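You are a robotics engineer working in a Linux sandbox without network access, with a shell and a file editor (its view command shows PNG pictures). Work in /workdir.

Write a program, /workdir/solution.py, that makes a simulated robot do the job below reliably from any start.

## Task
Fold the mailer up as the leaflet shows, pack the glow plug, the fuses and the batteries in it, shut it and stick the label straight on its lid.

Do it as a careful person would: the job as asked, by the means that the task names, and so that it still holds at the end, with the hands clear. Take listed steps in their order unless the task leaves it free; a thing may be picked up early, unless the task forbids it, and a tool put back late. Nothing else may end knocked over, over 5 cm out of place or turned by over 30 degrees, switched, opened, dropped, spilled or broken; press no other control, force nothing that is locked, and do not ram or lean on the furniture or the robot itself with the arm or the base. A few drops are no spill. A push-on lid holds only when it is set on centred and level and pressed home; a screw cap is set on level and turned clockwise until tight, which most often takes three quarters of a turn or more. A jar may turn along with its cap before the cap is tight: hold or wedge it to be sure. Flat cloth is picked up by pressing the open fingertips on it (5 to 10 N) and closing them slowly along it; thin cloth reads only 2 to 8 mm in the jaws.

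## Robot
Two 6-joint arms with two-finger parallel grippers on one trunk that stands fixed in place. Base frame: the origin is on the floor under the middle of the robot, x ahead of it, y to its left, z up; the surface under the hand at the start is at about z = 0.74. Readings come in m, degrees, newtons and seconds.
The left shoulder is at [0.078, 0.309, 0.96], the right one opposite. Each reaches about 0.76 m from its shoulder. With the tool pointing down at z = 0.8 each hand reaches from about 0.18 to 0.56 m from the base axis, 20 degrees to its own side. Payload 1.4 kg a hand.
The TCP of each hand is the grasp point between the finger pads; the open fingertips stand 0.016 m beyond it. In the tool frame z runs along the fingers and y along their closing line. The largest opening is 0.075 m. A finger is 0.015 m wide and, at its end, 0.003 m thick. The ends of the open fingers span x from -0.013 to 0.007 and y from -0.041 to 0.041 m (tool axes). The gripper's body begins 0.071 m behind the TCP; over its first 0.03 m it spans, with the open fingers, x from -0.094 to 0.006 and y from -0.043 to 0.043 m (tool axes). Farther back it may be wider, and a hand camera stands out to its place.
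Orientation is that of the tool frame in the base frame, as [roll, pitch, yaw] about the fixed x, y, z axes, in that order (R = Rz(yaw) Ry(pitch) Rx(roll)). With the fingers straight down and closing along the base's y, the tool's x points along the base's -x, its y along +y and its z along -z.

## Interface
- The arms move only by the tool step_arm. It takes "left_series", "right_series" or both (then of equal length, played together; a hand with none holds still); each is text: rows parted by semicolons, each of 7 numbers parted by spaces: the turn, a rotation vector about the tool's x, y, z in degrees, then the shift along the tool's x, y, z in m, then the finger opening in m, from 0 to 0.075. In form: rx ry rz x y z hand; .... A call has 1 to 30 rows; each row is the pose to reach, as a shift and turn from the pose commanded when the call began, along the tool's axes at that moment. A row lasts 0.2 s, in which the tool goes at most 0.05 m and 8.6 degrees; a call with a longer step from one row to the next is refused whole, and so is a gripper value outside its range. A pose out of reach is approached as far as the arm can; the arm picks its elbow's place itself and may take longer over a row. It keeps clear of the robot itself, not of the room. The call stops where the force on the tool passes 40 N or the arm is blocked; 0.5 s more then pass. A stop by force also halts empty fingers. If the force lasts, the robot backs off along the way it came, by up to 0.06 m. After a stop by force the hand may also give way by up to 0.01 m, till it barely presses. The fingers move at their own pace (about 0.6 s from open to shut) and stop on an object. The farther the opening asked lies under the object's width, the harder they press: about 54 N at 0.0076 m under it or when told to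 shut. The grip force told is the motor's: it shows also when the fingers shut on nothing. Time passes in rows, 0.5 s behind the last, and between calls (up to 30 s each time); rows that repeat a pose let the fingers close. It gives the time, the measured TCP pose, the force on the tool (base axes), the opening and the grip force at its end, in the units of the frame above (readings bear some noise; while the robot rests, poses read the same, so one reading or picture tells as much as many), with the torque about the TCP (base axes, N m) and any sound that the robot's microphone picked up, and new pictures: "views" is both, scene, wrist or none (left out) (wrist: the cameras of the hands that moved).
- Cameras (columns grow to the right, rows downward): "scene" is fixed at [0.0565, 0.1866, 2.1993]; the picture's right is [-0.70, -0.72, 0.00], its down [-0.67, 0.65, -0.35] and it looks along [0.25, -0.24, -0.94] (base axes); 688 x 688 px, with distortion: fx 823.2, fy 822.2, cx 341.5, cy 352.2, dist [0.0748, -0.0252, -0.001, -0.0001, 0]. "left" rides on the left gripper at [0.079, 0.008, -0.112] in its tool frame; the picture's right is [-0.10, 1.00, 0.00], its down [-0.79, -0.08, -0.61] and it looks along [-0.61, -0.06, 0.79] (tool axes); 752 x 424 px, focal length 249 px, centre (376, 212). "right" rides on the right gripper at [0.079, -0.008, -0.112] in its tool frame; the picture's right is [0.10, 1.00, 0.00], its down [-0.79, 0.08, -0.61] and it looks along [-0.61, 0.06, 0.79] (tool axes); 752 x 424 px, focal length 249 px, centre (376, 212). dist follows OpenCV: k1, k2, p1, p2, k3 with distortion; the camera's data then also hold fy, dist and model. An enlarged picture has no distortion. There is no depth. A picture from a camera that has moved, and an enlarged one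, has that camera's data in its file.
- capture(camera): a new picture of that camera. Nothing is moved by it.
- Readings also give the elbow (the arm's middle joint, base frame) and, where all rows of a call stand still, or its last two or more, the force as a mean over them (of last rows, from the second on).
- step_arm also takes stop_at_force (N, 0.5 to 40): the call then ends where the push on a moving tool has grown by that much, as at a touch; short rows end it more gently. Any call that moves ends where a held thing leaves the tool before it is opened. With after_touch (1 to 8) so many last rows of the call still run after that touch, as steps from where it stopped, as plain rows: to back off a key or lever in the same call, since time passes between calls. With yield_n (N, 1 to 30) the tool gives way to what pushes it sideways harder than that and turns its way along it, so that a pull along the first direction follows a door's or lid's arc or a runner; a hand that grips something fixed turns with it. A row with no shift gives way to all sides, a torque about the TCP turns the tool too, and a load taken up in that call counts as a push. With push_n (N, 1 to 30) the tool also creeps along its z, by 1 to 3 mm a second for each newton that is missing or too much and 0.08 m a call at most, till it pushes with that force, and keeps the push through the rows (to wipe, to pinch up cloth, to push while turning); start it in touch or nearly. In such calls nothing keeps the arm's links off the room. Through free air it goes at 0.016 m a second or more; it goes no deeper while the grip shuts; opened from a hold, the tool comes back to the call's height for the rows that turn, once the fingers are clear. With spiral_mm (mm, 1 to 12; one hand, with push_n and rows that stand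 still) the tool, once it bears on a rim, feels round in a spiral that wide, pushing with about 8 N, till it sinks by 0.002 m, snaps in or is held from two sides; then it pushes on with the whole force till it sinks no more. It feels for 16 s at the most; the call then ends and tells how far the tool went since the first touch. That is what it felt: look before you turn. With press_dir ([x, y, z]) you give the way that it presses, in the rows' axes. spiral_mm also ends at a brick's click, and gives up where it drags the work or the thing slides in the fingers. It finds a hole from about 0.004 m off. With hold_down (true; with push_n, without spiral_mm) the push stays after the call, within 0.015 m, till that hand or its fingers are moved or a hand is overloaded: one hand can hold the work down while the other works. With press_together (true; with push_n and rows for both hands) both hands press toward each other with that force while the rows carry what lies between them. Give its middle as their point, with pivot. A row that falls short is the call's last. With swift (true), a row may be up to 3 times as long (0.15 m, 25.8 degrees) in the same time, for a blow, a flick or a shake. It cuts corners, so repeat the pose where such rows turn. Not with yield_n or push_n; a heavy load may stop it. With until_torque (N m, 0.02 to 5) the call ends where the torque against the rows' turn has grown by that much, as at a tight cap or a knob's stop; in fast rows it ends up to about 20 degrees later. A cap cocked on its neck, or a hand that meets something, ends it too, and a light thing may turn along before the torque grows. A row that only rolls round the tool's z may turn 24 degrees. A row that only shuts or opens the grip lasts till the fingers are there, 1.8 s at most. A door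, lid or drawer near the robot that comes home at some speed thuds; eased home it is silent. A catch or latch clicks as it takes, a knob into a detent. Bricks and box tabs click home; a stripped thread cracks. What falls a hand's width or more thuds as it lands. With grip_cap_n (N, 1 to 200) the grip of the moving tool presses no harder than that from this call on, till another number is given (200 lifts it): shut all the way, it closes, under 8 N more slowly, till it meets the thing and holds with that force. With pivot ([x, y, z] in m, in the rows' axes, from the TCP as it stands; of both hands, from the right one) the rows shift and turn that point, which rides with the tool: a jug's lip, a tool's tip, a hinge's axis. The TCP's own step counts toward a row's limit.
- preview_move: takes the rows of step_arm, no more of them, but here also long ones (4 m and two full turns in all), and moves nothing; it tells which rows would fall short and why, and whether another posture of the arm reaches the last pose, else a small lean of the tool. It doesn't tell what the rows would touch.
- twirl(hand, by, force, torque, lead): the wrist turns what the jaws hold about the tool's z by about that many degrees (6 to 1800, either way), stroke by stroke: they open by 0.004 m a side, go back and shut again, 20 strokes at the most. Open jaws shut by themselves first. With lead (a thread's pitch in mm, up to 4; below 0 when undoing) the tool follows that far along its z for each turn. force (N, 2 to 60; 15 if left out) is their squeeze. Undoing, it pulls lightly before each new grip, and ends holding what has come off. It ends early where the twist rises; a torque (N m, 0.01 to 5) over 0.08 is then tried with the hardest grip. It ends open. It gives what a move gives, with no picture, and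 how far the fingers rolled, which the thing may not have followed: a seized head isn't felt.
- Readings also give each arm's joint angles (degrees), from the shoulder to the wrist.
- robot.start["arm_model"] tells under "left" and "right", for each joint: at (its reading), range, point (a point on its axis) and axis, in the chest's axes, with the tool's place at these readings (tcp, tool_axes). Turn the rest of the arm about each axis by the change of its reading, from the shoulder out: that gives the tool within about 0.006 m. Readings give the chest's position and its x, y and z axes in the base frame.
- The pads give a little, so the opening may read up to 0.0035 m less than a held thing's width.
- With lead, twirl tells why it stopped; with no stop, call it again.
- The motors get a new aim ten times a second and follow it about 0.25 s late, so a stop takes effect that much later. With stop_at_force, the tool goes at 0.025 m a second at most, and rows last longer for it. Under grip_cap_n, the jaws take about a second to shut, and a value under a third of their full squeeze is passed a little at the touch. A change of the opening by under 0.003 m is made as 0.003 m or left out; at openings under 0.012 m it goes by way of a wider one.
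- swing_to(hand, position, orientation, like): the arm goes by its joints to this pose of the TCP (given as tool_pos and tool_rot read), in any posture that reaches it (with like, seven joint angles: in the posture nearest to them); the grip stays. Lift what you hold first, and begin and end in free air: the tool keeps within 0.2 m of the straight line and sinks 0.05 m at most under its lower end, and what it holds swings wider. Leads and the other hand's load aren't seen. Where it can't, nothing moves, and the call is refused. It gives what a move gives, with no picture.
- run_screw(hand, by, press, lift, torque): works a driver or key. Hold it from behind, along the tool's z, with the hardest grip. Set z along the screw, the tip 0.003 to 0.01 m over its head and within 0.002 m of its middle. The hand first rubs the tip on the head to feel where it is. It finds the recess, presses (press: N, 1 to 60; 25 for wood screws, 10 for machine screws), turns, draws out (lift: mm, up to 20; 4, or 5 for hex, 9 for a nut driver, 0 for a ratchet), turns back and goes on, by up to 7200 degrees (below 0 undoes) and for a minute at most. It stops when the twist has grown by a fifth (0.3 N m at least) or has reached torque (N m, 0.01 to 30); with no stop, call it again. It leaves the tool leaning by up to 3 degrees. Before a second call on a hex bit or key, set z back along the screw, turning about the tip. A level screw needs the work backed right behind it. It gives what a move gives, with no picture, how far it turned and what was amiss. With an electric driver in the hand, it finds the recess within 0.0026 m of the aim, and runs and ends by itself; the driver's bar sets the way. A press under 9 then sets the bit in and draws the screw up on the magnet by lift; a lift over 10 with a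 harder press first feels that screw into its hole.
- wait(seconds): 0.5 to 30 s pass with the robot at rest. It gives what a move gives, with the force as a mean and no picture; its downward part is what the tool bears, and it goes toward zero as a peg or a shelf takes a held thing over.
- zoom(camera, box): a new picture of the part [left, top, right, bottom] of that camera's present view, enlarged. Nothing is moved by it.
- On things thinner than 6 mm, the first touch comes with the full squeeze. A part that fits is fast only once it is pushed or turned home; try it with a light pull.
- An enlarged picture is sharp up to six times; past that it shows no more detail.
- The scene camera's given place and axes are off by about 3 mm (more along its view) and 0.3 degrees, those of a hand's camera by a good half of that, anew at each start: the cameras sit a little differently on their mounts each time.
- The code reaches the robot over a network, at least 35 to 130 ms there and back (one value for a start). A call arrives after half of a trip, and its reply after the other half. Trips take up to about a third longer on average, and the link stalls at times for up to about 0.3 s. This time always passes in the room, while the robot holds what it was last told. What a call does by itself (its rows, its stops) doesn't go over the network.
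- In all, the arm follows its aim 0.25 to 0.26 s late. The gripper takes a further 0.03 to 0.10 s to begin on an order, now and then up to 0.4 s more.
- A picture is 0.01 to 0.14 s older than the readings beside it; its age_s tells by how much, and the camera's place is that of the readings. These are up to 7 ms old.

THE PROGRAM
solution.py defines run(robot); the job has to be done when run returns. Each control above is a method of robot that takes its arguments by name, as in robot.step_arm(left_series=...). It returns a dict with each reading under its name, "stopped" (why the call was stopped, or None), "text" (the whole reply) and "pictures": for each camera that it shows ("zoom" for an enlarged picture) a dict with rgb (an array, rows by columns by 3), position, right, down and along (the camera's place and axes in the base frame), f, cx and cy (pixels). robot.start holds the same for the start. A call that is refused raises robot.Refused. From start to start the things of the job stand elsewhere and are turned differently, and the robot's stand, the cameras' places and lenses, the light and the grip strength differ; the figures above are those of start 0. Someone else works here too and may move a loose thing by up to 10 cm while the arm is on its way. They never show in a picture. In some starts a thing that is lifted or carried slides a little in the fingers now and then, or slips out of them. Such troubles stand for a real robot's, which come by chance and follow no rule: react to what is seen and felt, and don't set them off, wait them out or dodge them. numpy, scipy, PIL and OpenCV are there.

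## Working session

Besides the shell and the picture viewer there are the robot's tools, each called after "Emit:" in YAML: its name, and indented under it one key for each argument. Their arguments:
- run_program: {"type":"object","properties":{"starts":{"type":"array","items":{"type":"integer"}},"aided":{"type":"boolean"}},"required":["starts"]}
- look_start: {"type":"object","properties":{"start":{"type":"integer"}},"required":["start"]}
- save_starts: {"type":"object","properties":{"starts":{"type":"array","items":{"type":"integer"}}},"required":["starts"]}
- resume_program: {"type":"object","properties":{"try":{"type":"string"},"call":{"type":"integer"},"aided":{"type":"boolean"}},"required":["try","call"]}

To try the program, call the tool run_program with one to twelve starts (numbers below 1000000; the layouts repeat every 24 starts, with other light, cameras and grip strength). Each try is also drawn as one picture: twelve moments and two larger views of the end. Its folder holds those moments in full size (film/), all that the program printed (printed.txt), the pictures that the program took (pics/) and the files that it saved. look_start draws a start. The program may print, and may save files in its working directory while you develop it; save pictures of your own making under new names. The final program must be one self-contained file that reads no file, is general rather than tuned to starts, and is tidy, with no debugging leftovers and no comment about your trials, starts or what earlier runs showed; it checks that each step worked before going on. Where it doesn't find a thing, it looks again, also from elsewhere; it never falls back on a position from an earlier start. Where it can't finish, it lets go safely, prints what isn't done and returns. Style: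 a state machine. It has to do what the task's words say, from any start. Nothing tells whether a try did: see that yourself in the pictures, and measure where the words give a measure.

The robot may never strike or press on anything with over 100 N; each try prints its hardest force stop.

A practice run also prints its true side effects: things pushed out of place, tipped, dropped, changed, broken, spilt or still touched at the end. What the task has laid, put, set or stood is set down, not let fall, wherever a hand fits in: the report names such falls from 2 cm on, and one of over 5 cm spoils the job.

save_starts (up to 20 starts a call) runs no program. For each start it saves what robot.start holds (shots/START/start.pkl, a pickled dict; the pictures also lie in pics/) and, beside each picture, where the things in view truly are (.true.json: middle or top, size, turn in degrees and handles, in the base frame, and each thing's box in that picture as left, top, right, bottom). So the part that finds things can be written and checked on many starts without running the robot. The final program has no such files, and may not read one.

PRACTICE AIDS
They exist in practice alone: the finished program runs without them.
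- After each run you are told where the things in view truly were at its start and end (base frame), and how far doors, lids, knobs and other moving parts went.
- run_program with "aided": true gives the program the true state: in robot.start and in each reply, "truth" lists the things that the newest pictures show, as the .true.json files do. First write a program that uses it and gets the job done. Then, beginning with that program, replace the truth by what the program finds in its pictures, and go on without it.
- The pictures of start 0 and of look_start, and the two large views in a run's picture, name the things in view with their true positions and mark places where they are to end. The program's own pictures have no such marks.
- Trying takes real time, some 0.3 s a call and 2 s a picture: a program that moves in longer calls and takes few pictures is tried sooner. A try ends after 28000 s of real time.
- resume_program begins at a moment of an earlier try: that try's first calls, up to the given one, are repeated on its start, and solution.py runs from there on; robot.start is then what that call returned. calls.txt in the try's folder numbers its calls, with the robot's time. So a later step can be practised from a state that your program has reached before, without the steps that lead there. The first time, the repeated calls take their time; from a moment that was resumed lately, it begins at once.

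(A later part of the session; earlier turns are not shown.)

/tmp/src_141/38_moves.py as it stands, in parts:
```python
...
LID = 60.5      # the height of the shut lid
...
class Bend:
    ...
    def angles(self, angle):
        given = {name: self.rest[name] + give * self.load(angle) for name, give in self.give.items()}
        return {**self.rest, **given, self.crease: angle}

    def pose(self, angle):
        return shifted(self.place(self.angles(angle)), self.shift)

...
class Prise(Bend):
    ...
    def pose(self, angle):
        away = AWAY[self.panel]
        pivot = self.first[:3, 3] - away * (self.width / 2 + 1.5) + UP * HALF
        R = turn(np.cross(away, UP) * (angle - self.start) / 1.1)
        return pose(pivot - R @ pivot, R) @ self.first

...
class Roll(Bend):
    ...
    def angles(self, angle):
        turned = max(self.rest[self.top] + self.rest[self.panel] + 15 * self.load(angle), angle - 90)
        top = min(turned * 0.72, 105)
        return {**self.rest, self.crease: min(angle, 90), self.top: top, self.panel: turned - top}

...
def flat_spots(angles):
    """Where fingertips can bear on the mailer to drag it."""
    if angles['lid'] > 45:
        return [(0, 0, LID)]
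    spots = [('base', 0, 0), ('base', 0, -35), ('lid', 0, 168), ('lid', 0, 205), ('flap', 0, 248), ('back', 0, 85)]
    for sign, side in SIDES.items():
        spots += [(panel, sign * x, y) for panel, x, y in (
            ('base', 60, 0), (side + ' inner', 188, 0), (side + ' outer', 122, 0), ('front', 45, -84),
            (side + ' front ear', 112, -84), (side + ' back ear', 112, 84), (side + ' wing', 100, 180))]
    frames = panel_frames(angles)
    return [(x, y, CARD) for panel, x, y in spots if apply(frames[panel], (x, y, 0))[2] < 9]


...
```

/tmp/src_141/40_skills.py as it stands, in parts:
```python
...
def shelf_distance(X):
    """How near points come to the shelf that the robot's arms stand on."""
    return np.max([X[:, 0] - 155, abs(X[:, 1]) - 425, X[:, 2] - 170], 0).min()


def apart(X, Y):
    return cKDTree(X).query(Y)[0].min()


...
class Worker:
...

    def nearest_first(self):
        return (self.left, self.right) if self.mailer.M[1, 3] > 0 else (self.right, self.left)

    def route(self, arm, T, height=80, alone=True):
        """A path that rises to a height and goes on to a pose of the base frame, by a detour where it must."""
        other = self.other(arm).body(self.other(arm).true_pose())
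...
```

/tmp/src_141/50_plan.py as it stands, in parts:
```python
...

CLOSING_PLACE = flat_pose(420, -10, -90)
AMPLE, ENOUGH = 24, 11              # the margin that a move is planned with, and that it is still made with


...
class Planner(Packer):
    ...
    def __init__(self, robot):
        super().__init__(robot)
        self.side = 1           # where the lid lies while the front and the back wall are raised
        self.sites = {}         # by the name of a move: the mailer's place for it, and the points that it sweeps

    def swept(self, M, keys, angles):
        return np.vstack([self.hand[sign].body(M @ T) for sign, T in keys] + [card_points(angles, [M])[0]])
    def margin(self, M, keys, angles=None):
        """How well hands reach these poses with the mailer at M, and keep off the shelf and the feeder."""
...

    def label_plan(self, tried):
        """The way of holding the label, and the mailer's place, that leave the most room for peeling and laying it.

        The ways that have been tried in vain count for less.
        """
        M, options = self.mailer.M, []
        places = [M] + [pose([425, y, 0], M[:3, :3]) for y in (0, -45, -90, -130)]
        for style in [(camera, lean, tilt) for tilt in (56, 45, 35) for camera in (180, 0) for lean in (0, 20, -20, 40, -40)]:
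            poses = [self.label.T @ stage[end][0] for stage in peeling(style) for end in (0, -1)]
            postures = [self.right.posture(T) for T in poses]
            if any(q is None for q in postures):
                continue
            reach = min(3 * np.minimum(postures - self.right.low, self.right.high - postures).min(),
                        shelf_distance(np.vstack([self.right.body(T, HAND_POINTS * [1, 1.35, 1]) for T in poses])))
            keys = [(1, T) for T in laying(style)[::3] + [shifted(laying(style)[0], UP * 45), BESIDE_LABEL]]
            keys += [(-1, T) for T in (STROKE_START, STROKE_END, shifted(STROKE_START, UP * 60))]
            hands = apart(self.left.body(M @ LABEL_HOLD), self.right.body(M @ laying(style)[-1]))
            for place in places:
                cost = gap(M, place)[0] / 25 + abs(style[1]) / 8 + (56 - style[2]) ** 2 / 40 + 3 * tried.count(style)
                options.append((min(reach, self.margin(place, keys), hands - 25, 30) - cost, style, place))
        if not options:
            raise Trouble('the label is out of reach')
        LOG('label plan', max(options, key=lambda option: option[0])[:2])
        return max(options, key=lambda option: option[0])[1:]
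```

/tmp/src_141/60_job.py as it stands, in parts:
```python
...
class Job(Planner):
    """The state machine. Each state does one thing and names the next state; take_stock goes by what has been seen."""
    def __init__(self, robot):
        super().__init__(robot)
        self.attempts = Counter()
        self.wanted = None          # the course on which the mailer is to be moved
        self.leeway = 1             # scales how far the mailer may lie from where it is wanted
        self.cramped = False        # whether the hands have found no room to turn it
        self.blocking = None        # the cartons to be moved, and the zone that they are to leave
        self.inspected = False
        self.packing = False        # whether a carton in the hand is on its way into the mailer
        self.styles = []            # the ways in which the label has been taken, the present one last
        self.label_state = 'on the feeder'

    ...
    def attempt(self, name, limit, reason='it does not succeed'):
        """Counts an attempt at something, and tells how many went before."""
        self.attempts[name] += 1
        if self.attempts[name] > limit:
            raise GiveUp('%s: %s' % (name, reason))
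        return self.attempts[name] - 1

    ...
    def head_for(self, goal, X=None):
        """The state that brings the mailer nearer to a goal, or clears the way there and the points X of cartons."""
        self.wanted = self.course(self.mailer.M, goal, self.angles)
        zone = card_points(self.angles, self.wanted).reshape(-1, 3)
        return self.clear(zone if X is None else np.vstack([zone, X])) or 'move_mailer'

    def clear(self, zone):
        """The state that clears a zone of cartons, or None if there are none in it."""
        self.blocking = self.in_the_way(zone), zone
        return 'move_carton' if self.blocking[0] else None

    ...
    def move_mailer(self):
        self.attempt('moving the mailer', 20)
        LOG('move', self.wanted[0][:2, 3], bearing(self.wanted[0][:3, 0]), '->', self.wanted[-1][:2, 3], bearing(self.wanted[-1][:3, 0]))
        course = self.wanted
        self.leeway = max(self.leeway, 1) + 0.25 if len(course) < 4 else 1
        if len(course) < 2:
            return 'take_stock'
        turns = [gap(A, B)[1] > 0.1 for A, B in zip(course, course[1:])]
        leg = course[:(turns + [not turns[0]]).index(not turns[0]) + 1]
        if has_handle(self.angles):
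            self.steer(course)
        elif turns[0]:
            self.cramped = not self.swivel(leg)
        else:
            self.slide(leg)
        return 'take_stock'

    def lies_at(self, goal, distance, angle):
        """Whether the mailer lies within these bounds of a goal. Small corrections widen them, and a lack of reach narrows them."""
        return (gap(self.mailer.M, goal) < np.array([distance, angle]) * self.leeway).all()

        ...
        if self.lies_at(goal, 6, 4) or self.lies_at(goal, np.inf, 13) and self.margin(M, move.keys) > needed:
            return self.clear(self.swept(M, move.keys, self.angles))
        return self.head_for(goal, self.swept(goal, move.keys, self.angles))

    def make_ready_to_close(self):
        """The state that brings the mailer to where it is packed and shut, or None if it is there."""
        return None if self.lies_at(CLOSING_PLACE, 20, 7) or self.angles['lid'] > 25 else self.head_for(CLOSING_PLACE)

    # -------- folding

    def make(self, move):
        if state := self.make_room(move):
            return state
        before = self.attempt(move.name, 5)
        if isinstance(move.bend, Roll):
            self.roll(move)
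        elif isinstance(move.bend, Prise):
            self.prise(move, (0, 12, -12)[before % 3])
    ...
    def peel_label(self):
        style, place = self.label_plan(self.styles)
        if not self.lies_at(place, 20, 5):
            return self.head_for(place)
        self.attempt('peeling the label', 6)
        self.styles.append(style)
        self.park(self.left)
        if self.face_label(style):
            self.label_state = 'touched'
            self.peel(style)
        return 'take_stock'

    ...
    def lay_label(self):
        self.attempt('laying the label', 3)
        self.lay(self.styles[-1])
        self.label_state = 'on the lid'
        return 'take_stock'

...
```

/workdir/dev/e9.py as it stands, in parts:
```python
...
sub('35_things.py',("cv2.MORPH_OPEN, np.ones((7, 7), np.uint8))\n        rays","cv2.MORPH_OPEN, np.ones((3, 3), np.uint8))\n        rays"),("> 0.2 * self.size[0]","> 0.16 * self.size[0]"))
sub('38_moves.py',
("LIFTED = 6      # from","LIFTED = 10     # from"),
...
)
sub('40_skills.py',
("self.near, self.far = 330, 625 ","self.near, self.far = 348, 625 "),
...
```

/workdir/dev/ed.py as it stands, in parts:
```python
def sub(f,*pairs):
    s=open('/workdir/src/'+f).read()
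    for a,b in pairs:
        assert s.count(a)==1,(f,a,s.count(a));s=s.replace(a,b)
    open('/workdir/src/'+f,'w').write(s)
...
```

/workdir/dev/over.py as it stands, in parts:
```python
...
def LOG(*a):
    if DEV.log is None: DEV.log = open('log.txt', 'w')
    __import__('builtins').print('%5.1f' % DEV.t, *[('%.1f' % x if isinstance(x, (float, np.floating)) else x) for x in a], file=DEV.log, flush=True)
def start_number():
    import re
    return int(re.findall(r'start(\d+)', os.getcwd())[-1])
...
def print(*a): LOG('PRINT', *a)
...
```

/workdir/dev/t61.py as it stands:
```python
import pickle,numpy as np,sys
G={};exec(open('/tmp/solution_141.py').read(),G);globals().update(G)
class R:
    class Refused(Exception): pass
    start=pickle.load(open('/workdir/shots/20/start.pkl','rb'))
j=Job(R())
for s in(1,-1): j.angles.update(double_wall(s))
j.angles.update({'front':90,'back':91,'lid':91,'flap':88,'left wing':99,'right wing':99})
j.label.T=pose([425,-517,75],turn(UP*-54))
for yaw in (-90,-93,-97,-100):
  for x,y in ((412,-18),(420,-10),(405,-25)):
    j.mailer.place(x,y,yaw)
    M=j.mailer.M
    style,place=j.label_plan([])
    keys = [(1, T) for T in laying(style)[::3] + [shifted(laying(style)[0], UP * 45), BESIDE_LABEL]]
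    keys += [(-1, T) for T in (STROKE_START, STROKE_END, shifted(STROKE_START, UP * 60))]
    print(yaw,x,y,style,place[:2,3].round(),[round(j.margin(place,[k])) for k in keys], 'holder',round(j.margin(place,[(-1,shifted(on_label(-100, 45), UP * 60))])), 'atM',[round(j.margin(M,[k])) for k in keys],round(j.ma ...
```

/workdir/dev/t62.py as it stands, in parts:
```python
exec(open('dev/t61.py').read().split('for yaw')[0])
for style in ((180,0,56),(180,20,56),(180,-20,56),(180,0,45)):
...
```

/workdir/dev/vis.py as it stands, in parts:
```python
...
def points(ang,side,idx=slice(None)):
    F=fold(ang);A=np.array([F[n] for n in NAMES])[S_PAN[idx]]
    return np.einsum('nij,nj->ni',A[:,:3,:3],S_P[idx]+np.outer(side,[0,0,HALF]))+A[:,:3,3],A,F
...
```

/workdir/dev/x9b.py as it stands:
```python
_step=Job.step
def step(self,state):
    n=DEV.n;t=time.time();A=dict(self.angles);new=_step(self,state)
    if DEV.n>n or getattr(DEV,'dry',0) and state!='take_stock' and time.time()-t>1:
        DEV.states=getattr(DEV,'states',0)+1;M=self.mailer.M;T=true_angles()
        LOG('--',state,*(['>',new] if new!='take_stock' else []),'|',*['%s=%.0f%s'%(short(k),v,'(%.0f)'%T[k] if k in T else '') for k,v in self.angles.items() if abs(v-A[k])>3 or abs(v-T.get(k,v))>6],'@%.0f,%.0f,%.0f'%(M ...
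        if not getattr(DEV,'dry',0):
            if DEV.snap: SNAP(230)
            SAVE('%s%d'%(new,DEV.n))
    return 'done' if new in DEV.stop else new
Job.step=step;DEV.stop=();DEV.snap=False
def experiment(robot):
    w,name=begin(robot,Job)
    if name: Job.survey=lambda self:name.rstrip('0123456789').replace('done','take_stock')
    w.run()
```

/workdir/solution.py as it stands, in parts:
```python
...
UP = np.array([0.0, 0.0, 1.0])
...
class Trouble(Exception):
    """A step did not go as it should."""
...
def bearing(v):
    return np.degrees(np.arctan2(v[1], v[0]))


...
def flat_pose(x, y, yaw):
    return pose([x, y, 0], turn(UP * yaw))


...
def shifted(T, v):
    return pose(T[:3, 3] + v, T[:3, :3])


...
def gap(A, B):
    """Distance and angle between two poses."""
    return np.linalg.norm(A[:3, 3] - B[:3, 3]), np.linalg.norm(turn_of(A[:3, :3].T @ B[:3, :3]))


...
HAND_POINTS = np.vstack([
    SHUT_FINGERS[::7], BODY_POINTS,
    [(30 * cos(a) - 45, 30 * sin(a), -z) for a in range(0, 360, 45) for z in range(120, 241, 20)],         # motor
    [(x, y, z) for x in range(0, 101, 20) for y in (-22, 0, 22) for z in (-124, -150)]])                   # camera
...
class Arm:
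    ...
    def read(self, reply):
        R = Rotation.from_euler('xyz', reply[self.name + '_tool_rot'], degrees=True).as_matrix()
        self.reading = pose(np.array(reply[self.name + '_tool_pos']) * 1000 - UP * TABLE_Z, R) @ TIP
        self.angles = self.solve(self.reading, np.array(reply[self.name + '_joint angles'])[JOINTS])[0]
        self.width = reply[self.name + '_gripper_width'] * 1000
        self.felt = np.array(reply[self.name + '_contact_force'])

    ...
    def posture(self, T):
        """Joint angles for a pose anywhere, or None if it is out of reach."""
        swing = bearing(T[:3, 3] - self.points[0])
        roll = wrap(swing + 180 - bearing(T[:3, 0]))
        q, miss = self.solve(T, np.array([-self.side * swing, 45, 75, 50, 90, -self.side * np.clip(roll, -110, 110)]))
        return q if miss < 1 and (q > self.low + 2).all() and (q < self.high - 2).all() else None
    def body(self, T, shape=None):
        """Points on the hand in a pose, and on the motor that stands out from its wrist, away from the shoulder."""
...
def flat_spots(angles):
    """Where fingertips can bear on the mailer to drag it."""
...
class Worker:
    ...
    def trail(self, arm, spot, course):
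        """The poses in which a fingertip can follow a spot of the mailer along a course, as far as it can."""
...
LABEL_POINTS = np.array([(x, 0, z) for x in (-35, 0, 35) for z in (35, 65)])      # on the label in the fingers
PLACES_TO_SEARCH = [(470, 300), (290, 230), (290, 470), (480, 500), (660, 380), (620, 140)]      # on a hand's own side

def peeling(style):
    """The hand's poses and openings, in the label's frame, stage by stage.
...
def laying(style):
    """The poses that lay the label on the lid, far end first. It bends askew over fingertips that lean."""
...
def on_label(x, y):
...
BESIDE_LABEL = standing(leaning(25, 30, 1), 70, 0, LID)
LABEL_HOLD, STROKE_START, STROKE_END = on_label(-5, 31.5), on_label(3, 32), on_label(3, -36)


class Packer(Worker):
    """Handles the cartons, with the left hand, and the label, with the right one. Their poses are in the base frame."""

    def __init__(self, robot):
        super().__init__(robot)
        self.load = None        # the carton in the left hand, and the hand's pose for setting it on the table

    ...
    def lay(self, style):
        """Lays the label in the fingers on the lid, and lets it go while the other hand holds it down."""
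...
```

```bash
cd /workdir && for f in 129_start144 138_start211 131_start1018 125_start133 125_start135; do echo == $f; grep -B5 -m1 "passed its limit" runs/$f/log.txt | cut -c1-330; done
```

```text
== 129_start144
407.6    dwell l [ -57.3 -104.7  121.2] aim [ -52.5 -101.3  119.8] F [ 0.7 -0.1  1.4] | fr=16 ba=133 li=9 fl=27 @428,58,-9 t0
415.2   see18 lr ok 467/44 d-0,0,0
415.2 -- raise_walls | ba=73(72) @414,69,-8 @428,58,-9 t0 c253
422.6   see19 lr ok 440/53 d0,1,1
426.9 hold l [-36.8  11.3   1.9] aim [-35.   13.    3.3] F [ 0.5  4.7 21.3] | fr=16 ba=72 @428,58,-9 t0
429.9 STOPPED stopped in row 10 (right hand): the force on the tool passed its limit at 40 N (the readings are from after the stop); the commanded pose is now the measured one
== 138_start211
295.9 -- raise_walls | fl=21(23) @391,83,-4 @389,81,-4 t0 c202
305.0   see17 lr ok 616/38 d-0,1,-0
311.5 prise l [-35.5 -83.8   0.2] aim [-35.  -82.3   1.4] F [ 0.7  0.1 18. ] w 63.3 |  @389,80,-4 t0
319.3 prised l [-32.8 -68.6  14.2] aim [-35.5 -77.6  21. ] F [ 1.5 -0.8 13. ] w 38.6 |  @389,82,-4 t0
325.6 prise l [-33.9 -87.2   0.4] aim [-35.  -82.3   1.4] F [-2.5  0.9 15.2] w 61.9 |  @388,80,-4 t0
333.2 STOPPED stopped in row 10 (left hand): the force on the tool passed its limit at 40 N (the readings are from after the stop); the commanded pose is now the measured one
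== 131_start1018
288.7   see18 lr ok 825/24 d-2,1,-1
288.7 -- move_mailer | @415,68,4 @420,72,5 t0 c216
288.7 move [415.3  67.9] 4.0 -> [405.  80.] 0.0
288.7 tracks ('left', array([  0., 248.]), array([398. , 315.3]), array([412.5, 315.8]), 2, -177, 22) ('right', array([112., -84.]), array([532.9,  -8.1]), array([524.5, -16.2]), 2, -148, 22)
294.6   see19 lr ok 547/6 d1,0,-0
307.9 STOPPED stopped in row 5 (right hand): the force on the tool passed its limit at 40 N (the readings are from after the stop); the commanded pose is now the measured one
== 125_start133
119.4 -- move_mailer | @353,66,-104 @352,65,-104 t0 c95
119.4 move [352.6  66.3] -103.7 -> [405.  80.] 0.0
119.4 tracks ('left', array([-100.,  180.]), array([551.1, 120.8]), array([456.1, 216.3]), 9, 160, 22) ('right', array([188.,   0.]), array([ 308. , -116.3]), array([ 458.3, -123.3]), 9, -91, 22)
129.9   see8 lr ok 507/9 d0,-1,-0
146.7 landed (array([-1.1, -0. ,  2.9]), array([-4.9,  2.7, 14.8])) (array([-4.6, -1.8, -0.5]), array([-1.2, -1.2,  9.2]))
151.0 STOPPED stopped in row 17 (right hand): the force on the tool passed its limit at 40 N (the readings are from after the stop); the commanded pose is now the measured one
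== 125_start135
216.7 prised l [-37.8 238.7  13.6] aim [-35.4 245.2  19.5] F [-1.9  2.7 15.4] w 44.8 | fl=60 @393,69,7 t0
223.5   see13 lr ok 794/31 d-0,0,0 fl=25(27)
229.6   see14 lr ok 1009/40 d-1,3,0
229.6 -- raise_walls | fl=24(27) @390,77,8 @393,68,7 t0 c169
238.8   see15 lr ok 642/34 d-2,-1,0
244.9 STOPPED stopped in row 1 (left hand): the force on the tool passed its limit at 40 N (the readings are from after the stop); the commanded pose is now the measured one
```

```bash
cd /workdir && for f in runs/138_*/log.txt runs/129_*/log.txt; do echo -n "$(grep -c ' move \[' $f) "; done; echo; grep -n "nearest_first\|self.styles\|label_plan" src/*.py dev/over.py; python3 - <<'E'
import sys; sys.path.insert(0,'dev')
from ed import sub
sub('38_moves.py',("        return [(0, 0, LID)]\n","        return [(x, 0, LID) for x in (0, 87, -87)]\n"))
sub('40_skills.py',("""    def nearest_first(self):
        return (self.left, self.right) if self.mailer.M[1, 3] > 0 else (self.right, self.left)
""","""    def nearest_first(self):
        \"\"\"The hands that carry nothing, the one nearer to the mailer first.\"\"\"
        arms = (self.left, self.right) if self.mailer.M[1, 3] > 0 else (self.right, self.left)
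        return [arm for arm in arms if arm.shape is HAND_POINTS]
"""))
sub('45_goods.py',("""LABEL_HOLD, STROKE_START, STROKE_END = on_label(-5, 31.5), on_label(3, 32), on_label(3, -36)
""","""LABEL_HOLD, STROKE_START, STROKE_END = on_label(-5, 31.5), on_label(3, 32), on_label(3, -36)


def labelling(style):
    \"\"\"Poses that the hands pass to lay the label and stroke it down, each with its hand's sign.\"\"\"
    first, *_, last = laying(style)
    return ([(1, T) for T in (shifted(first, UP * 45), first, last, BESIDE_LABEL)]
            + [(-1, T) for T in (STROKE_START, STROKE_END, shifted(STROKE_START, UP * 60))])
"""),
("""PLACES_TO_SEARCH =""","""STYLES = [(camera, lean, tilt) for tilt in (56, 45, 35) for camera in (180, 0) for lean in (0, 20, -20, 40, -40)]   # of holding it
PLACES_TO_SEARCH ="""))
s=open('src/50_plan.py').read()
i=s.index("    def label_plan(self, tried):")
s=s[:i]+'''    def label_plan(self, styles, *yaws):
        """Of these ways to hold the label, the one that leaves the most room for peeling and laying it, and the mailer's place.

        The mailer is slid rather than turned to one of the yaws. The ways that have been tried in vain count for less.
        """
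        M, best = self.mailer.M, (-50, None, None)
        places = [M] + [flat_pose(x, y, yaw) for yaw in (bearing(M[:3, 0]), *yaws) for x, y in LABELLING_SPOTS]
        for style in styles:
            poses = [self.label.T @ stage[end][0] for stage in peeling(style) for end in (0, -1)]
            postures = [self.right.posture(T) for T in poses]
            if any(q is None for q in postures):
                continue
            ample = min(30, 3 * np.minimum(postures - self.right.low, self.right.high - postures).min(),
                        shelf_distance(np.vstack([self.right.body(T, HAND_POINTS * [1, 1.35, 1]) for T in poses])),
                        apart(self.left.body(M @ LABEL_HOLD), self.right.body(M @ laying(style)[-1])) - 25)
            for place in places:
                distance, angle = gap(M, place)
                cost = distance / 25 + 18 * (angle > 1) + abs(style[1]) / 8 + (56 - style[2]) ** 2 / 40 + 3 * self.styles.count(style)
                if ample - cost > best[0] and (merit := min(ample, self.margin(place, labelling(style))) - cost) > best[0]:
                    best = merit, style, place
        if best[1] is None:
            raise Trouble('the label is out of reach')
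        LOG('label plan', best[0], best[1], best[2][:2, 3], bearing(best[2][:3, 0]))
        return best[1:]
'''
s=s.replace("""CLOSING_PLACE = flat_pose(420, -10, -90)
""","""CLOSING_PLACE = flat_pose(420, -10, -90)
LABELLING_SPOTS = [(425, 0), (425, -45), (425, -90), (425, -130), (438, -148), (425, -170)]
""")
s=s.replace("""the points that it sweeps
""","""the points that it sweeps
        self.styles = []        # the ways in which the label has been taken, the present one last
""")
open('src/50_plan.py','w').write(s)
sub('60_job.py',("        self.styles = []            # the ways in which the label has been taken, the present one last\n",""),
("""    # -------- folding
""","""    def make_ready_to_label(self, style, place):
        \"\"\"The state that brings the mailer to its place for the label, or None if it is there. It is turned between the arms.\"\"\"
        M = self.mailer.M
        if self.lies_at(place, 20, 5) and self.margin(M, labelling(style)) > 0:
            return None
        return self.head_for(pose(CLOSING_PLACE[:3, 3], place[:3, :3]) if gap(M, place)[1] > 4 else place)

    # -------- folding
"""),
("""        style, place = self.label_plan(self.styles)
        if not self.lies_at(place, 20, 5):
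            return self.head_for(place)
""","""        style, place = self.label_plan(STYLES, -83)
        if state := self.make_ready_to_label(style, place):
            return state
"""),
("""        self.attempt('laying the label', 3)
        self.lay(self.styles[-1])
""","""        style = self.styles[-1]
        if self.margin(self.mailer.M, labelling(style)[:3]) < 0:
            return self.head_for(self.label_plan([style])[1])
        self.attempt('laying the label', 3)
        self.lay(style)
"""))
E
python3 dev/mk.py && python3 dev/lint.py | tail -4
cat > dev/t63.py <<'E'
import pickle,numpy as np,sys,glob,json,time
def load(f):
    G={};exec(open(f).read(),G);return G
A,B=load('/tmp/solution_141.py'),load('/workdir/solution.py')
for n in map(int,sys.argv[1:]):
    class R:
        class Refused(Exception): pass
        start=pickle.load(open('/workdir/shots/%d/start.pkl'%n,'rb'))
    t={t['name']:t for f in glob.glob('/workdir/shots/%d/pics/*.true.json'%n) for t in json.load(open(f))['things']}['label']
    out=[]
    for yaw in (-97,-90):
      r=[]
      for G in (A,B):
        j=G['Job'](R())
        for s in(1,-1): j.angles.update(G['double_wall'](s))
        j.angles.update({'front':90,'back':91,'lid':91,'flap':88,'left wing':99,'right wing':99})
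        j.label.T=G['pose'](np.array(t['centre'])*1000-G['UP']*740,G['turn'](G['UP']*t['yaw']))
        j.mailer.place(415,-15,yaw)
        style,place=j.label_plan([]) if G is A else j.label_plan(G['STYLES'],-83)
        r.append('%s %d,%d,%d m%d'%(style,*place[:2,3],round(G['bearing'](place[:3,0])),j.margin(place,B['labelling'](style))))
      out.append(r[0] if r[0]==r[1] else ' => '.join(r))
    print(n,np.round(t['centre'][:2],2),t['yaw'],' | '.join(out),flush=True)
E
export OMP_NUM_THREADS=1; (python3 dev/t63.py $(seq 0 11) > /tmp/a.txt & python3 dev/t63.py $(seq 12 23) > /tmp/b.txt; wait); cat /tmp/a.txt /tmp/b.txt
```

```text
8 10 6 7 5 6 11 7 15 5 5 6 6 5 10 6 5 7 5 8 7 13 
src/40_skills.py:73:    def nearest_first(self):
src/40_skills.py:571:                  for camera in (0, 180) for arm in self.nearest_first()]
src/40_skills.py:586:        arm, track = longest((arm, self.trail(arm, spot, course)) for spot in spots for arm in self.nearest_first())
src/50_plan.py:138:    def label_plan(self, tried):
src/60_job.py:21:        self.styles = []            # the ways in which the label has been taken, the present one last
src/60_job.py:279:        style, place = self.label_plan(self.styles)
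src/60_job.py:283:        self.styles.append(style)
src/60_job.py:292:        if self.label_left_behind(self.styles[-1]):
src/60_job.py:300:        self.lay(self.styles[-1])
unused arg outcome angle
attrs never read set()
lines 2809 longest 140 over140 0
["            print('Stopped:', reason)", "            print('Not done:', work)", "            print('The hands are not clear:', trouble)"]
0 [ 0.45 -0.47] -60.0 (180, 0, 56) 415,-15,-97 m-100 => (180, 0, 56) 425,-90,-83 m28 | (180, 0, 56) 425,-130,-90 m19 => (180, 0, 56) 438,-148,-90 m31
1 [ 0.41 -0.22] -120.0 (0, 20, 45) 425,0,-97 m31 | (0, 20, 45) 425,0,-90 m34
2 [ 0.31 -0.47] -89.0 (180, 40, 45) 415,-15,-97 m18 | (180, 20, 35) 425,-45,-90 m22
3 [ 0.53 -0.28] -101.0 (0, 20, 56) 425,0,-97 m31 | (0, 20, 56) 425,0,-90 m34
4 [ 0.55 -0.31] -119.0 (0, 20, 56) 425,0,-97 m31 | (0, 20, 56) 425,0,-90 m34
5 [ 0.5  -0.38] -55.0 (180, 20, 56) 425,-130,-97 m33 | (180, 20, 56) 425,-90,-90 m39
6 [ 0.4  -0.26] -102.0 (0, 0, 45) 415,-15,-97 m32 | (0, 0, 45) 415,-15,-90 m25
7 [ 0.49 -0.28] -121.0 (0, 20, 56) 425,0,-97 m31 | (0, 20, 56) 425,0,-90 m34
8 [ 0.51 -0.27] -52.0 (180, 20, 56) 425,-90,-97 m17 | (180, 20, 56) 425,-90,-90 m28
9 [ 0.48 -0.28] -83.0 (0, 20, 56) 425,0,-97 m31 | (0, 20, 56) 425,0,-90 m34
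10 [ 0.33 -0.37] -99.0 (0, 0, 35) 415,-15,-97 m32 | (0, 0, 35) 415,-15,-90 m25
11 [ 0.39 -0.35] -105.0 (180, 40, 56) 425,-45,-97 m29 | (180, 40, 56) 415,-15,-90 m36
12 [ 0.46 -0.47] -72.0 (180, 20, 56) 425,-130,-97 m33 | (180, 20, 56) 425,-90,-90 m39
13 [ 0.49 -0.26] -57.0 (180, 40, 56) 425,-45,-97 m29 | (180, 40, 56) 415,-15,-90 m37
14 [ 0.61 -0.18] -66.0 (0, 20, 56) 425,0,-97 m31 | (0, 20, 56) 425,0,-90 m34
15 [ 0.45 -0.27] -93.0 (0, 40, 56) 415,-15,-97 m36 | (0, 40, 56) 415,-15,-90 m48
16 [ 0.46 -0.26] -77.0 (0, 20, 56) 425,0,-97 m31 | (0, 20, 56) 425,0,-90 m34
17 [ 0.59 -0.28] -59.0 (180, 20, 56) 425,-130,-97 m33 | (180, 20, 56) 425,-90,-90 m39
18 [ 0.48 -0.4 ] -104.0 (0, 20, 56) 425,0,-97 m31 | (0, 20, 56) 425,0,-90 m34
19 [ 0.6  -0.27] -122.0 (0, 20, 56) 425,0,-97 m31 | (0, 20, 56) 425,0,-90 m34
20 [ 0.42 -0.52] -54.0 (180, 0, 56) 415,-15,-97 m-100 => (180, 0, 56) 425,-90,-83 m28 | (180, 0, 56) 425,-130,-90 m19 => (180, 0, 56) 438,-148,-90 m31
21 [ 0.65 -0.17] -102.0 (0, 20, 56) 425,0,-97 m31 | (0, 20, 56) 425,0,-90 m34
22 [ 0.43 -0.46] -56.0 (180, 0, 56) 415,-15,-97 m-100 => (180, 0, 56) 425,-90,-83 m28 | (180, 0, 56) 425,-130,-90 m19 => (180, 0, 56) 438,-148,-90 m31
23 [ 0.61 -0.32] -99.0 (0, 20, 56) 425,0,-97 m31 | (0, 20, 56) 425,0,-90 m34
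```

```bash
cd /workdir && cat dev/over.py | head -120; sed -n 1,12p src/45_goods.py
```

```text
# ======== DEV OVERLAY
import os, io, time, pickle, base64, zlib, traceback
np.set_printoptions(precision=1, suppress=True, linewidth=200)
DEV = type('D', (), {})()
DEV.log = None; DEV.n = 0; DEV.t = 0; DEV.truth = {}; DEV.live = {}; DEV.k = 0; DEV.worker = None; DEV.trace = 0; DEV.pics = True; DEV.more = 0; DEV.keys = set(); DEV.keyed = 0
def LOG(*a):
    if DEV.log is None: DEV.log = open('log.txt', 'w')
    __import__('builtins').print('%5.1f' % DEV.t, *[('%.1f' % x if isinstance(x, (float, np.floating)) else x) for x in a], file=DEV.log, flush=True)
def start_number():
    import re
    return int(re.findall(r'start(\d+)', os.getcwd())[-1])
def variant(): return start_number() // 24
def short(n): return ''.join(w[0].upper() if w in ('left', 'right') else w[:2] for w in n.split()).replace('frea', 'F').replace('baea', 'B')
TN = {'front': 'front wall', 'back': 'back wall', 'lid': 'lid', 'flap': 'tuck flap'}
for _s in ('left ', 'right '):
    TN.update({_s + 'front ear': _s + 'front ear', _s + 'back ear': _s + 'back ear', _s + 'outer': _s + 'outer wall', _s + 'top': _s + 'wall top', _s + 'inner': _s + 'inner wall', _s + 'wing': _s + 'lid wing'})
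def true_angles(): return {n: DEV.live['mailer ' + TN[n]]['now'] for n in PANELS[1:] if 'mailer ' + TN[n] in DEV.live}
def fmt(a, lim=1.9): return ' '.join('%s=%.0f' % (short(n), v) for n, v in a.items() if abs(v) > lim)
def true_place():
    m = DEV.live.get('mailer')
    return '' if m is None else '@%.0f,%.0f,%.0f t%.0f' % (m['centre'][0] * 1000, m['centre'][1] * 1000, m['yaw'], m['tilt'])
class Proxy:
    def __init__(s, r): s.r = r; s.start = r.start; s.Refused = r.Refused; s.note(r.start)
    def note(s, x):
        DEV.t = x.get('t', DEV.t)
        if x.get('truth') is not None:
            DEV.live = {t['name']: t for t in x['truth']}; DEV.truth.update(DEV.live)
    def __getattr__(s, n):
        def f(**k):
            t0 = DEV.t; x = getattr(s.r, n)(**k); DEV.n += 1; s.note(x)
            if x.get('stopped'): LOG('STOPPED', x['stopped'])
            new = set(x) - DEV.keys; DEV.keys |= new
            DEV.keyed = 1
            for line in x.get('text', '').split('\n') if n in ('step_arm', 'swing_to') else ():
                if line.strip() and not line.startswith(('t:', 'left_', 'right_', 'chest', 'stopped')) and 'joints allow' not in line and 'stops so far' not in line  and (getattr(DEV, 'alltext', 0) or not re.match(r'(played|ran|all) ', line)): LOG('TEXT', line.replace('out of reach, approached as far as the arm can', 'OOR')[:200], *(['rows', max(len(str(v).split(';')) for v in k.values()), 'in', DEV.t - t0] if 'reach' in line else []))
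            if new and DEV.n > 1 and getattr(DEV, 'alltext', 0): LOG('KEYS', {k: x[k] for k in new if k not in ('text', 'pictures', 'truth') and not k.startswith(('left_', 'right_'))})
            return x
        return f
def hull(opening):
    P = [finger_points(opening)[::7]]; w = 46 + opening * .32
    P.append([(x, y, z) for x in np.linspace(-95, 5, 9) for y in np.linspace(-w, w, 8) for z in (-87, -106)])
    P.append([(-45 + 30 * cos(a), 30 * sin(a), z) for a in range(0, 360, 30) for z in range(-110, -240, -15)])
    P.append([(x, y, z) for x in range(0, 101, 14) for y in (-22, 0, 22) for z in (-124, -150)])
    return np.vstack(P)
def card_gap(X, angles):
    best = (999, '')
    for n, F in panel_frames(angles).items():
        Y = apply(inv(F), X); d = np.hypot(np.maximum(outside(OUTLINE[n], Y), 0), Y[:, 2]).min() - HALF
        best = min(best, (d, n))
    return best
def REP(tag, *arms):
    w = DEV.worker; o = []
    for a in arms:
        o += [a.name[0], w.where(a)[:3, 3], 'aim', (inv(w.mailer.M) @ a.forward(a.aim))[:3, 3], 'F', w.mailer.M[:3, :3].T @ a.felt] + (['w', a.width] if a.width > 1 else [])
    LOG(tag, *o, '|', fmt(true_angles()), true_place())
def TRUE(arm):
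    w = DEV.worker; k = w.mailer; p = w.rig.picture(arm.name); A = {**k.angles, **true_angles()}
    C = inv(k.M) @ k.camera(p); mount = inv(arm.forward(arm.angles)) @ p.pose @ pose(k.x[k.MOUNTS[arm.name]])
    g = EdgeFit([View(p, C)], np.diag([8, 8, 8, 3, 3, 3]) ** 2, A, {}, np.zeros(6), [30, 20, 12, 8, 5, 3, 3])
    LOG('      true', (g.views[0].nudged(g.x) @ inv(mount))[:3, 3], g.x[3:6], g.matched, g.missed, fmt(true_angles()))
def TC(*names):
    m = DEV.live.get('mailer') or DEV.truth['mailer']; M = flat_pose(m['centre'][0] * 1000, m['centre'][1] * 1000, m['yaw'])
    for n in names:
        t = DEV.live.get(n); c = None if t is None else np.array(t['centre']) * 1000 - UP * 740
        LOG('  truly', n, *([] if t is None else [c, 'in mailer', apply(inv(M), c), wrap(t['yaw'] - m['yaw']), 'tilt', t['tilt']]))
def who(): return '/'.join([f.name for f in traceback.extract_stack() if f.name in dir(Job)][2:])
def dev_snap(tag):
    w = DEV.worker; t = DEV.live.get('label')
    if getattr(DEV, 'snaps', 0): w.rig.picture('right'); SNAP(110, w.label.T[:3, 3]); t = DEV.live.get('label')
    return tag, apply(inv(w.label.T), w.right.true_pose()[:3, 3]), w.right.width, None if t is None else (np.array(t['centre']) * 1000, t['yaw'], t['tilt'])
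def SNAP(r=170, p=None):
    w = DEV.worker
    if not DEV.pics: return
    pic = DEV.scene; p = w.mailer.M[:3, 3] + UP * 40 if p is None else p
    u = pic.pixels(p, pic.pose); r = r * pic.focal[0] / np.linalg.norm(p - pic.pose[:3, 3])
    w.rig.robot.zoom(camera='scene', box=[int(max(0, u[0] - r)), int(max(0, u[1] - r)), int(min(688, u[0] + r)), int(min(688, u[1] + r))])
_observe = Tracker.observe
def observe(self, *pictures):
    if not getattr(DEV, 'dry', 0):
        os.makedirs('obs', exist_ok=True); b = io.BytesIO()
        Pk(b).dump((self, [({k: getattr(p, k) for k in ('camera', 'focal', 'centre', 'distortion', 'pose')}, cv2.imencode('.png', p.rgb)[1]) for p in pictures], DEV.live))
        open('obs/%03d.pkl' % (DEV.k + 1), 'wb').write(b.getvalue())
    before = self.x[24:27].copy(); A = dict(self.angles); t0 = time.time(); ok = _observe(self, *pictures); f = self.last_fit; DEV.k += 1
    for p in pictures:
        if p.camera == 'scene': DEV.scene = Picture.__new__(Picture); DEV.scene.__dict__ = {k: getattr(p, k) for k in ('pose', 'focal', 'centre', 'distortion')}
    T = true_angles(); d = self.x[24:27] - before
    LOG('  see%d' % DEV.k, ''.join(p.camera[0] for p in pictures), 'ok' if ok else 'FAIL', '%d/%d' % (f.matched, f.missed), 'd%.0f,%.0f,%.0f' % tuple(d), *([f.x[:f.n], time.time() - t0] if DEV.more else []),
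        *['%s=%.0f(%s)' % (short(n), f.angles[n], '%.0f' % T[n] if n in T else '') for n in A if abs(f.angles[n] - A[n]) > 2 or abs(f.angles[n] - T.get(n, f.angles[n])) > 3])
    os.makedirs('fit', exist_ok=True); cv2.imwrite('fit/%03d.jpg' % DEV.k, drawfit(pictures, f))
    return ok
def drawfit(pictures, f):
    I = [p.rgb[..., ::-1].copy() for p in pictures]
    for u, g, s, h, n in zip(*f.marks): cv2.circle(I[n], tuple(np.round(u).astype(int).tolist()), 1, ((0, 255, 0) if s else (255, 200, 0)) if g else ((128, 128, 128) if h else (0, 0, 255) if s else (255, 0, 255)), -1)
    return np.hstack([cv2.resize(i, (i.shape[1] * I[0].shape[0] // i.shape[0], I[0].shape[0])) for i in I])
Tracker.observe = observe
_play = Rig.play
def play(self, *paths, **options):
    from scipy.spatial import cKDTree
    w = DEV.worker; n = max(len(p.rows) for p in paths); worst = [(999, 0), (999, 0, ''), (999, 0)]
    for p in paths: p.dwell(n - len(p.rows))
    for i in range(n):
        H = {a.name: apply(a.forward(a.aim), hull(a.opening)) for a in self.arms.values()}
        for p in paths:
            H[p.arm.name] = X = p.arm.body(p.arm.forward(p.rows[i][0]), hull(p.rows[i][2]))
            body = X[np.r_[hull(p.rows[i][2])[:, 2] < -45, [True] * len(WRIST_POINTS)]]; d, name = card_gap(apply(inv(w.mailer.M), body), w.mailer.angles)
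            worst[1] = min(worst[1], (d, i, p.arm.name[0] + ':' + name), (body[:, 2].min(), i, 'table'))
            worst[2] = min(worst[2], (shelf_distance(X), i))
        H = {a.name: a.body(a.command, hull(a.opening)) for a in self.arms.values()}
        for p in paths:
            q, f = p.rows[i][:2]; H[p.arm.name] = p.arm.body(p.arm.forward(q - p.arm.offset + (SERVO_GIVE + GEAR_GIVE) * p.arm.torques(q, f)), hull(p.rows[i][2]))
        worst[0] = min(worst[0], (cKDTree(H['left']).query(H['right'])[0].min(), i))
    if worst[0][0] < 24: LOG('   !hands %.0f row %d/%d' % (*worst[0], n))
    if worst[1][0] < 1 and __import__('sys')._getframe(1).f_code.co_name not in ('haul', 'squeeze', 'draw_down', 'rock'): LOG('   !card %.0f row %d %s' % worst[1], n)
    e = min((r[0][2] - p.arm.offset[2], p.arm.name[0]) for p in paths for r in p.rows)
    if e[0] < 33: LOG('   !elbow %.0f %s' % e, '/'.join([f.name for f in traceback.extract_stack() if f.name in dir(Job)][2:]))
    if worst[2][0] < 10: LOG('   !shelf %.0f row %d' % worst[2])
    if not DEV.trace: return _play(self, *paths, **options)
    first, step = DEV.trace; DEV.trace = 0; first = first % n


# ---------------------------------------------------------------- handling the cartons and the label

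GENTLE = 12     # the grip on a carton
OVERVIEW = pose([0, -25, 95], attitude(180, (180, 12), (-90, 16)))
LABEL_POINTS = np.array([(x, 0, z) for x in (-35, 0, 35) for z in (35, 65)])      # on the label in the fingers
STYLES = [(camera, lean, tilt) for tilt in (56, 45, 35) for camera in (180, 0) for lean in (0, 20, -20, 40, -40)]   # of holding it
PLACES_TO_SEARCH = [(470, 300), (290, 230), (290, 470), (480, 500), (660, 380), (620, 140)]      # on a hand's own side


def peeling(style):
```

```bash
cd /workdir && python3 - <<'E'
import sys; sys.path.insert(0,'dev')
from ed import sub
sub('45_goods.py',("""STYLES = [(camera, lean, tilt) for tilt in (56, 45, 35) for camera in (180, 0) for lean in (0, 20, -20, 40, -40)]   # of holding it
""",""),
("""      # on a hand's own side
""","""      # on a hand's own side
# The ways to hold the label: on which side of the hand its camera is, and how far the hand leans across and along the label.
STYLES = [(camera, lean, tilt) for tilt in (56, 45, 35) for camera in (180, 0) for lean in (0, 20, -20, 40, -40)]
"""))
sub('60_job.py',("self.attempt('moving the mailer', 20)","self.attempt('moving the mailer', 28)"))
E
cat dev/x9b.py > dev/x9c.py; cat >> dev/x9c.py <<'E'
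_experiment=experiment
def experiment(robot):
    global CLOSING_PLACE, dev_snap
    n=start_number()
    if n in (216,236,238,240):
        _ready=Job.make_ready_to_close
        def ready(self):
            goal=flat_pose(420,-10,-98)
            return None if self.lies_at(goal,20,4) or self.angles['lid']>25 else self.head_for(goal)
        Job.make_ready_to_close=ready
    if n in (260,221,228):
        Job.make_ready_to_label=lambda *a:None
    if n in (217,218,219):
        _snap=dev_snap;left=[{217:'astride',218:'taken',219:'shut'}[n]]
        def dev_snap(tag):
            if tag in left: left.clear();raise Trouble('practice break at '+tag)
            return _snap(tag)
    _experiment(robot)
E
python3 dev/mk.py x9c.py && sed -n 120,200p dev/over.py | grep -n "def run" -A12; bash dev/dryall.sh 216 260 217 2>&1 | tail; for n in 216 260 217; do echo == $n; grep -A40 "shut_lid" /tmp/dry/start$n/log.txt | grep -v "^ *[0-9.]* *spot" | cut -c1-220 | tail -22; done
```

```text
37:def run(robot):
38-    try: experiment(robot)
39-    except Exception: LOG('TRACE', [(f.name, f.lineno) for f in traceback.extract_tb(__import__('sys').exc_info()[2])], traceback.format_exc().strip().split('\n')[-1])
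== 216
701.4 label plan 6.8 (180, 0, 56) [425. -90.] -83.0
701.4 move [420. -10.] -98.0 -> [420. -10.] -83.0
701.4 label plan 6.8 (180, 0, 56) [425. -90.] -83.0
701.4 move [420. -10.] -98.0 -> [420. -10.] -83.0
701.4 label plan 6.8 (180, 0, 56) [425. -90.] -83.0
701.4 move [420. -10.] -98.0 -> [420. -10.] -83.0
701.4 label plan 6.8 (180, 0, 56) [425. -90.] -83.0
701.4 move [420. -10.] -98.0 -> [420. -10.] -83.0
701.4 label plan 6.8 (180, 0, 56) [425. -90.] -83.0
701.4 move [420. -10.] -98.0 -> [420. -10.] -83.0
701.4 label plan 6.8 (180, 0, 56) [425. -90.] -83.0
701.4 move [420. -10.] -98.0 -> [420. -10.] -83.0
701.4 label plan 6.8 (180, 0, 56) [425. -90.] -83.0
701.4 move [420. -10.] -98.0 -> [420. -10.] -83.0
701.4 label plan 6.8 (180, 0, 56) [425. -90.] -83.0
701.4 move [420. -10.] -98.0 -> [420. -10.] -83.0
701.4 label plan 6.8 (180, 0, 56) [425. -90.] -83.0
701.4 move [420. -10.] -98.0 -> [420. -10.] -83.0
701.4 label plan 6.8 (180, 0, 56) [425. -90.] -83.0
701.4 move [420. -10.] -98.0 -> [420. -10.] -83.0
701.4 label plan 6.8 (180, 0, 56) [425. -90.] -83.0
701.4 move [420. -10.] -98.0 -> [420. -10.] -83.0
== 260
705.2 -- shut_lid | li=88 fl=90 @420,-10,-90 c476
705.2 label plan 22.5 (180, 0, 56) [ 438. -148.] -90.0
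713.2 ('astride', array([  0. , -19. ,   3.8]), 54.0, None)
716.6 ('taken', array([ -0. , -24.1,   6.8]), 14.0, None)
718.2 ('shut', array([ -0., -28.,   1.]), 3, None)
721.8 peeled 3 ('peeled', array([ -0., -70., 101.]), 3, None)
721.8 -- peel_label | @420,-10,-90 c491
721.8 -- check_label | @420,-10,-90 c493
721.8 label plan 2.1 (180, 0, 56) [ 425. -130.] -90.0
721.8 move [420. -10.] -90.0 -> [ 425. -130.] -90.0
725.0 tracks ('left', array([0., 0.]), array([420., -10.]), array([ 425., -130.]), 7, 139, 22)
730.8 landed (array([ 0. , -0.1,  0. ]), array([0.3, 0.5, 0.5]))
734.0 hauled [ 424. -106.  -90.] 
736.0 -- move_mailer | @424,-106,-90 c502
755.4 -- lay_label | @424,-106,-90 c515
771.6 -- smooth_label | @424,-106,-90 c524
775.0 -- finish > done | @424,-106,-90 c526
== 217
676.2 -- shut_lid | li=88 fl=90 @420,-10,-90 c460
676.2 label plan 23.5 (0, 20, 45) [420. -10.] -90.0
684.0 TROUBLE peel_label Trouble('practice break at astride') 
684.0 -- peel_label > recover | @420,-10,-90 c472
693.4 -- recover | @420,-10,-90 c478
696.4 -- check_label | @420,-10,-90 c481
711.4    !hands 19 row 1/12
714.4 -- lay_label | @420,-10,-90 c494
731.6 -- smooth_label | @420,-10,-90 c503
735.0 -- finish > done | @420,-10,-90 c505
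```

```bash
cd /workdir && python3 dev/mk.py && cat > dev/t64.py <<'E'
exec(open('dev/t61.py').read().split('for yaw')[0].replace('/tmp/solution_141.py','/workdir/solution.py'))
j.mailer.place(420,-10,-98)
course=j.course(j.mailer.M,flat_pose(420,-10,-83),j.angles)
print([(T[:2,3].round(),round(bearing(T[:3,0]))) for T in course])
arms=(j.left,j.right)
tr=[[j.trail(arm,spot,course[:9]) for spot in flat_spots(j.angles)] for arm in arms]
print([[len(t) for t in r] for r in tr])
for a,b in product(*tr):
    for ends in zip(a,b):
        lines = [np.linspace(arm.points[0], T[:3, 3], 12)[:, :2] for arm, T in zip(arms, ends)]
        print([T[:3,3].round() for T in ends],round(apart(*lines)), round(apart(*[arm.body(T) for arm, T in zip(arms, ends)])),[(round(bearing(T[:3,0])),round(np.degrees(np.arccos(-T[2,2])))) for T in ends])
E
python3 dev/t64.py
```

```text
[(array([420., -10.]), -98), (array([420., -13.]), -93), (array([420., -17.]), -88), (array([420., -20.]), -83), (array([420., -10.]), -83)]
[[5, 5, 5], [5, 5, 5]]
[array([420., -10.,  63.]), array([420., -10.,  63.])] 0 0 [(139, 22), (-141, 22)]
[array([420., -13.,  63.]), array([420., -13.,  63.])] 0 0 [(139, 22), (-141, 22)]
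[array([420., -17.,  63.]), array([420., -17.,  63.])] 0 0 [(139, 22), (-141, 22)]
[array([420., -20.,  63.]), array([420., -20.,  63.])] 0 0 [(139, 22), (-141, 22)]
[array([420., -10.,  63.]), array([420., -10.,  63.])] 0 0 [(139, 22), (-141, 22)]
[array([420., -10.,  63.]), array([408., -96.,  63.])] 87 5 [(139, 22), (-150, 22)]
[array([420., -13.,  63.]), array([ 415., -100.,   63.])] 87 4 [(139, 22), (-150, 22)]
[array([420., -17.,  63.]), array([ 423., -104.,   63.])] 87 2 [(139, 22), (-150, 22)]
[array([420., -20.,  63.]), array([ 431., -107.,   63.])] 87 2 [(139, 22), (-150, 22)]
[array([420., -10.,  63.]), array([431., -96.,  63.])] 87 2 [(139, 22), (-150, 22)]
[array([420., -10.,  63.]), array([432.,  76.,  63.])] 25 1 [(139, 22), (-135, 22)]
[array([420., -13.,  63.]), array([424.,  73.,  63.])] 25 3 [(139, 22), (-135, 22)]
[array([420., -17.,  63.]), array([417.,  70.,  63.])] 25 1 [(139, 22), (-135, 22)]
[array([420., -20.,  63.]), array([409.,  66.,  63.])] 24 4 [(139, 22), (-135, 22)]
[array([420., -10.,  63.]), array([409.,  76.,  63.])] 23 4 [(139, 22), (-135, 22)]
[array([408., -96.,  63.]), array([420., -10.,  63.])] 22 5 [(131, 22), (-141, 22)]
[array([ 415., -100.,   63.]), array([420., -13.,  63.])] 25 3 [(131, 22), (-141, 22)]
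[array([ 423., -104.,   63.]), array([420., -17.,  63.])] 25 2 [(131, 22), (-141, 22)]
[array([ 431., -107.,   63.]), array([420., -20.,  63.])] 26 4 [(131, 22), (-141, 22)]
[array([431., -96.,  63.]), array([420., -10.,  63.])] 26 4 [(131, 22), (-141, 22)]
[array([408., -96.,  63.]), array([408., -96.,  63.])] 0 0 [(131, 22), (-150, 22)]
[array([ 415., -100.,   63.]), array([ 415., -100.,   63.])] 0 0 [(131, 22), (-150, 22)]
[array([ 423., -104.,   63.]), array([ 423., -104.,   63.])] 0 0 [(131, 22), (-150, 22)]
[array([ 431., -107.,   63.]), array([ 431., -107.,   63.])] 0 0 [(131, 22), (-150, 22)]
[array([431., -96.,  63.]), array([431., -96.,  63.])] 0 0 [(131, 22), (-150, 22)]
[array([408., -96.,  63.]), array([432.,  76.,  63.])] 14 4 [(131, 22), (-135, 22)]
[array([ 415., -100.,   63.]), array([424.,  73.,  63.])] 26 4 [(131, 22), (-135, 22)]
[array([ 423., -104.,   63.]), array([417.,  70.,  63.])] 28 4 [(131, 22), (-135, 22)]
[array([ 431., -107.,   63.]), array([409.,  66.,  63.])] 17 7 [(131, 22), (-135, 22)]
[array([431., -96.,  63.]), array([409.,  76.,  63.])] 17 7 [(131, 22), (-135, 22)]
[array([432.,  76.,  63.]), array([420., -10.,  63.])] 87 2 [(149, 22), (-141, 22)]
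[array([424.,  73.,  63.]), array([420., -13.,  63.])] 87 2 [(149, 22), (-141, 22)]
[array([417.,  70.,  63.]), array([420., -17.,  63.])] 87 3 [(149, 22), (-141, 22)]
[array([409.,  66.,  63.]), array([420., -20.,  63.])] 87 4 [(149, 22), (-141, 22)]
[array([409.,  76.,  63.]), array([420., -10.,  63.])] 87 4 [(149, 22), (-141, 22)]
[array([432.,  76.,  63.]), array([408., -96.,  63.])] 174 43 [(149, 22), (-150, 22)]
[array([424.,  73.,  63.]), array([ 415., -100.,   63.])] 174 39 [(149, 22), (-150, 22)]
[array([417.,  70.,  63.]), array([ 423., -104.,   63.])] 174 39 [(149, 22), (-150, 22)]
[array([409.,  66.,  63.]), array([ 431., -107.,   63.])] 174 43 [(149, 22), (-150, 22)]
[array([409.,  76.,  63.]), array([431., -96.,  63.])] 174 43 [(149, 22), (-150, 22)]
[array([432.,  76.,  63.]), array([432.,  76.,  63.])] 0 0 [(149, 22), (-135, 22)]
[array([424.,  73.,  63.]), array([424.,  73.,  63.])] 0 0 [(149, 22), (-135, 22)]
[array([417.,  70.,  63.]), array([417.,  70.,  63.])] 0 0 [(149, 22), (-135, 22)]
[array([409.,  66.,  63.]), array([409.,  66.,  63.])] 0 0 [(149, 22), (-135, 22)]
[array([409.,  76.,  63.]), array([409.,  76.,  63.])] 0 0 [(149, 22), (-135, 22)]
```

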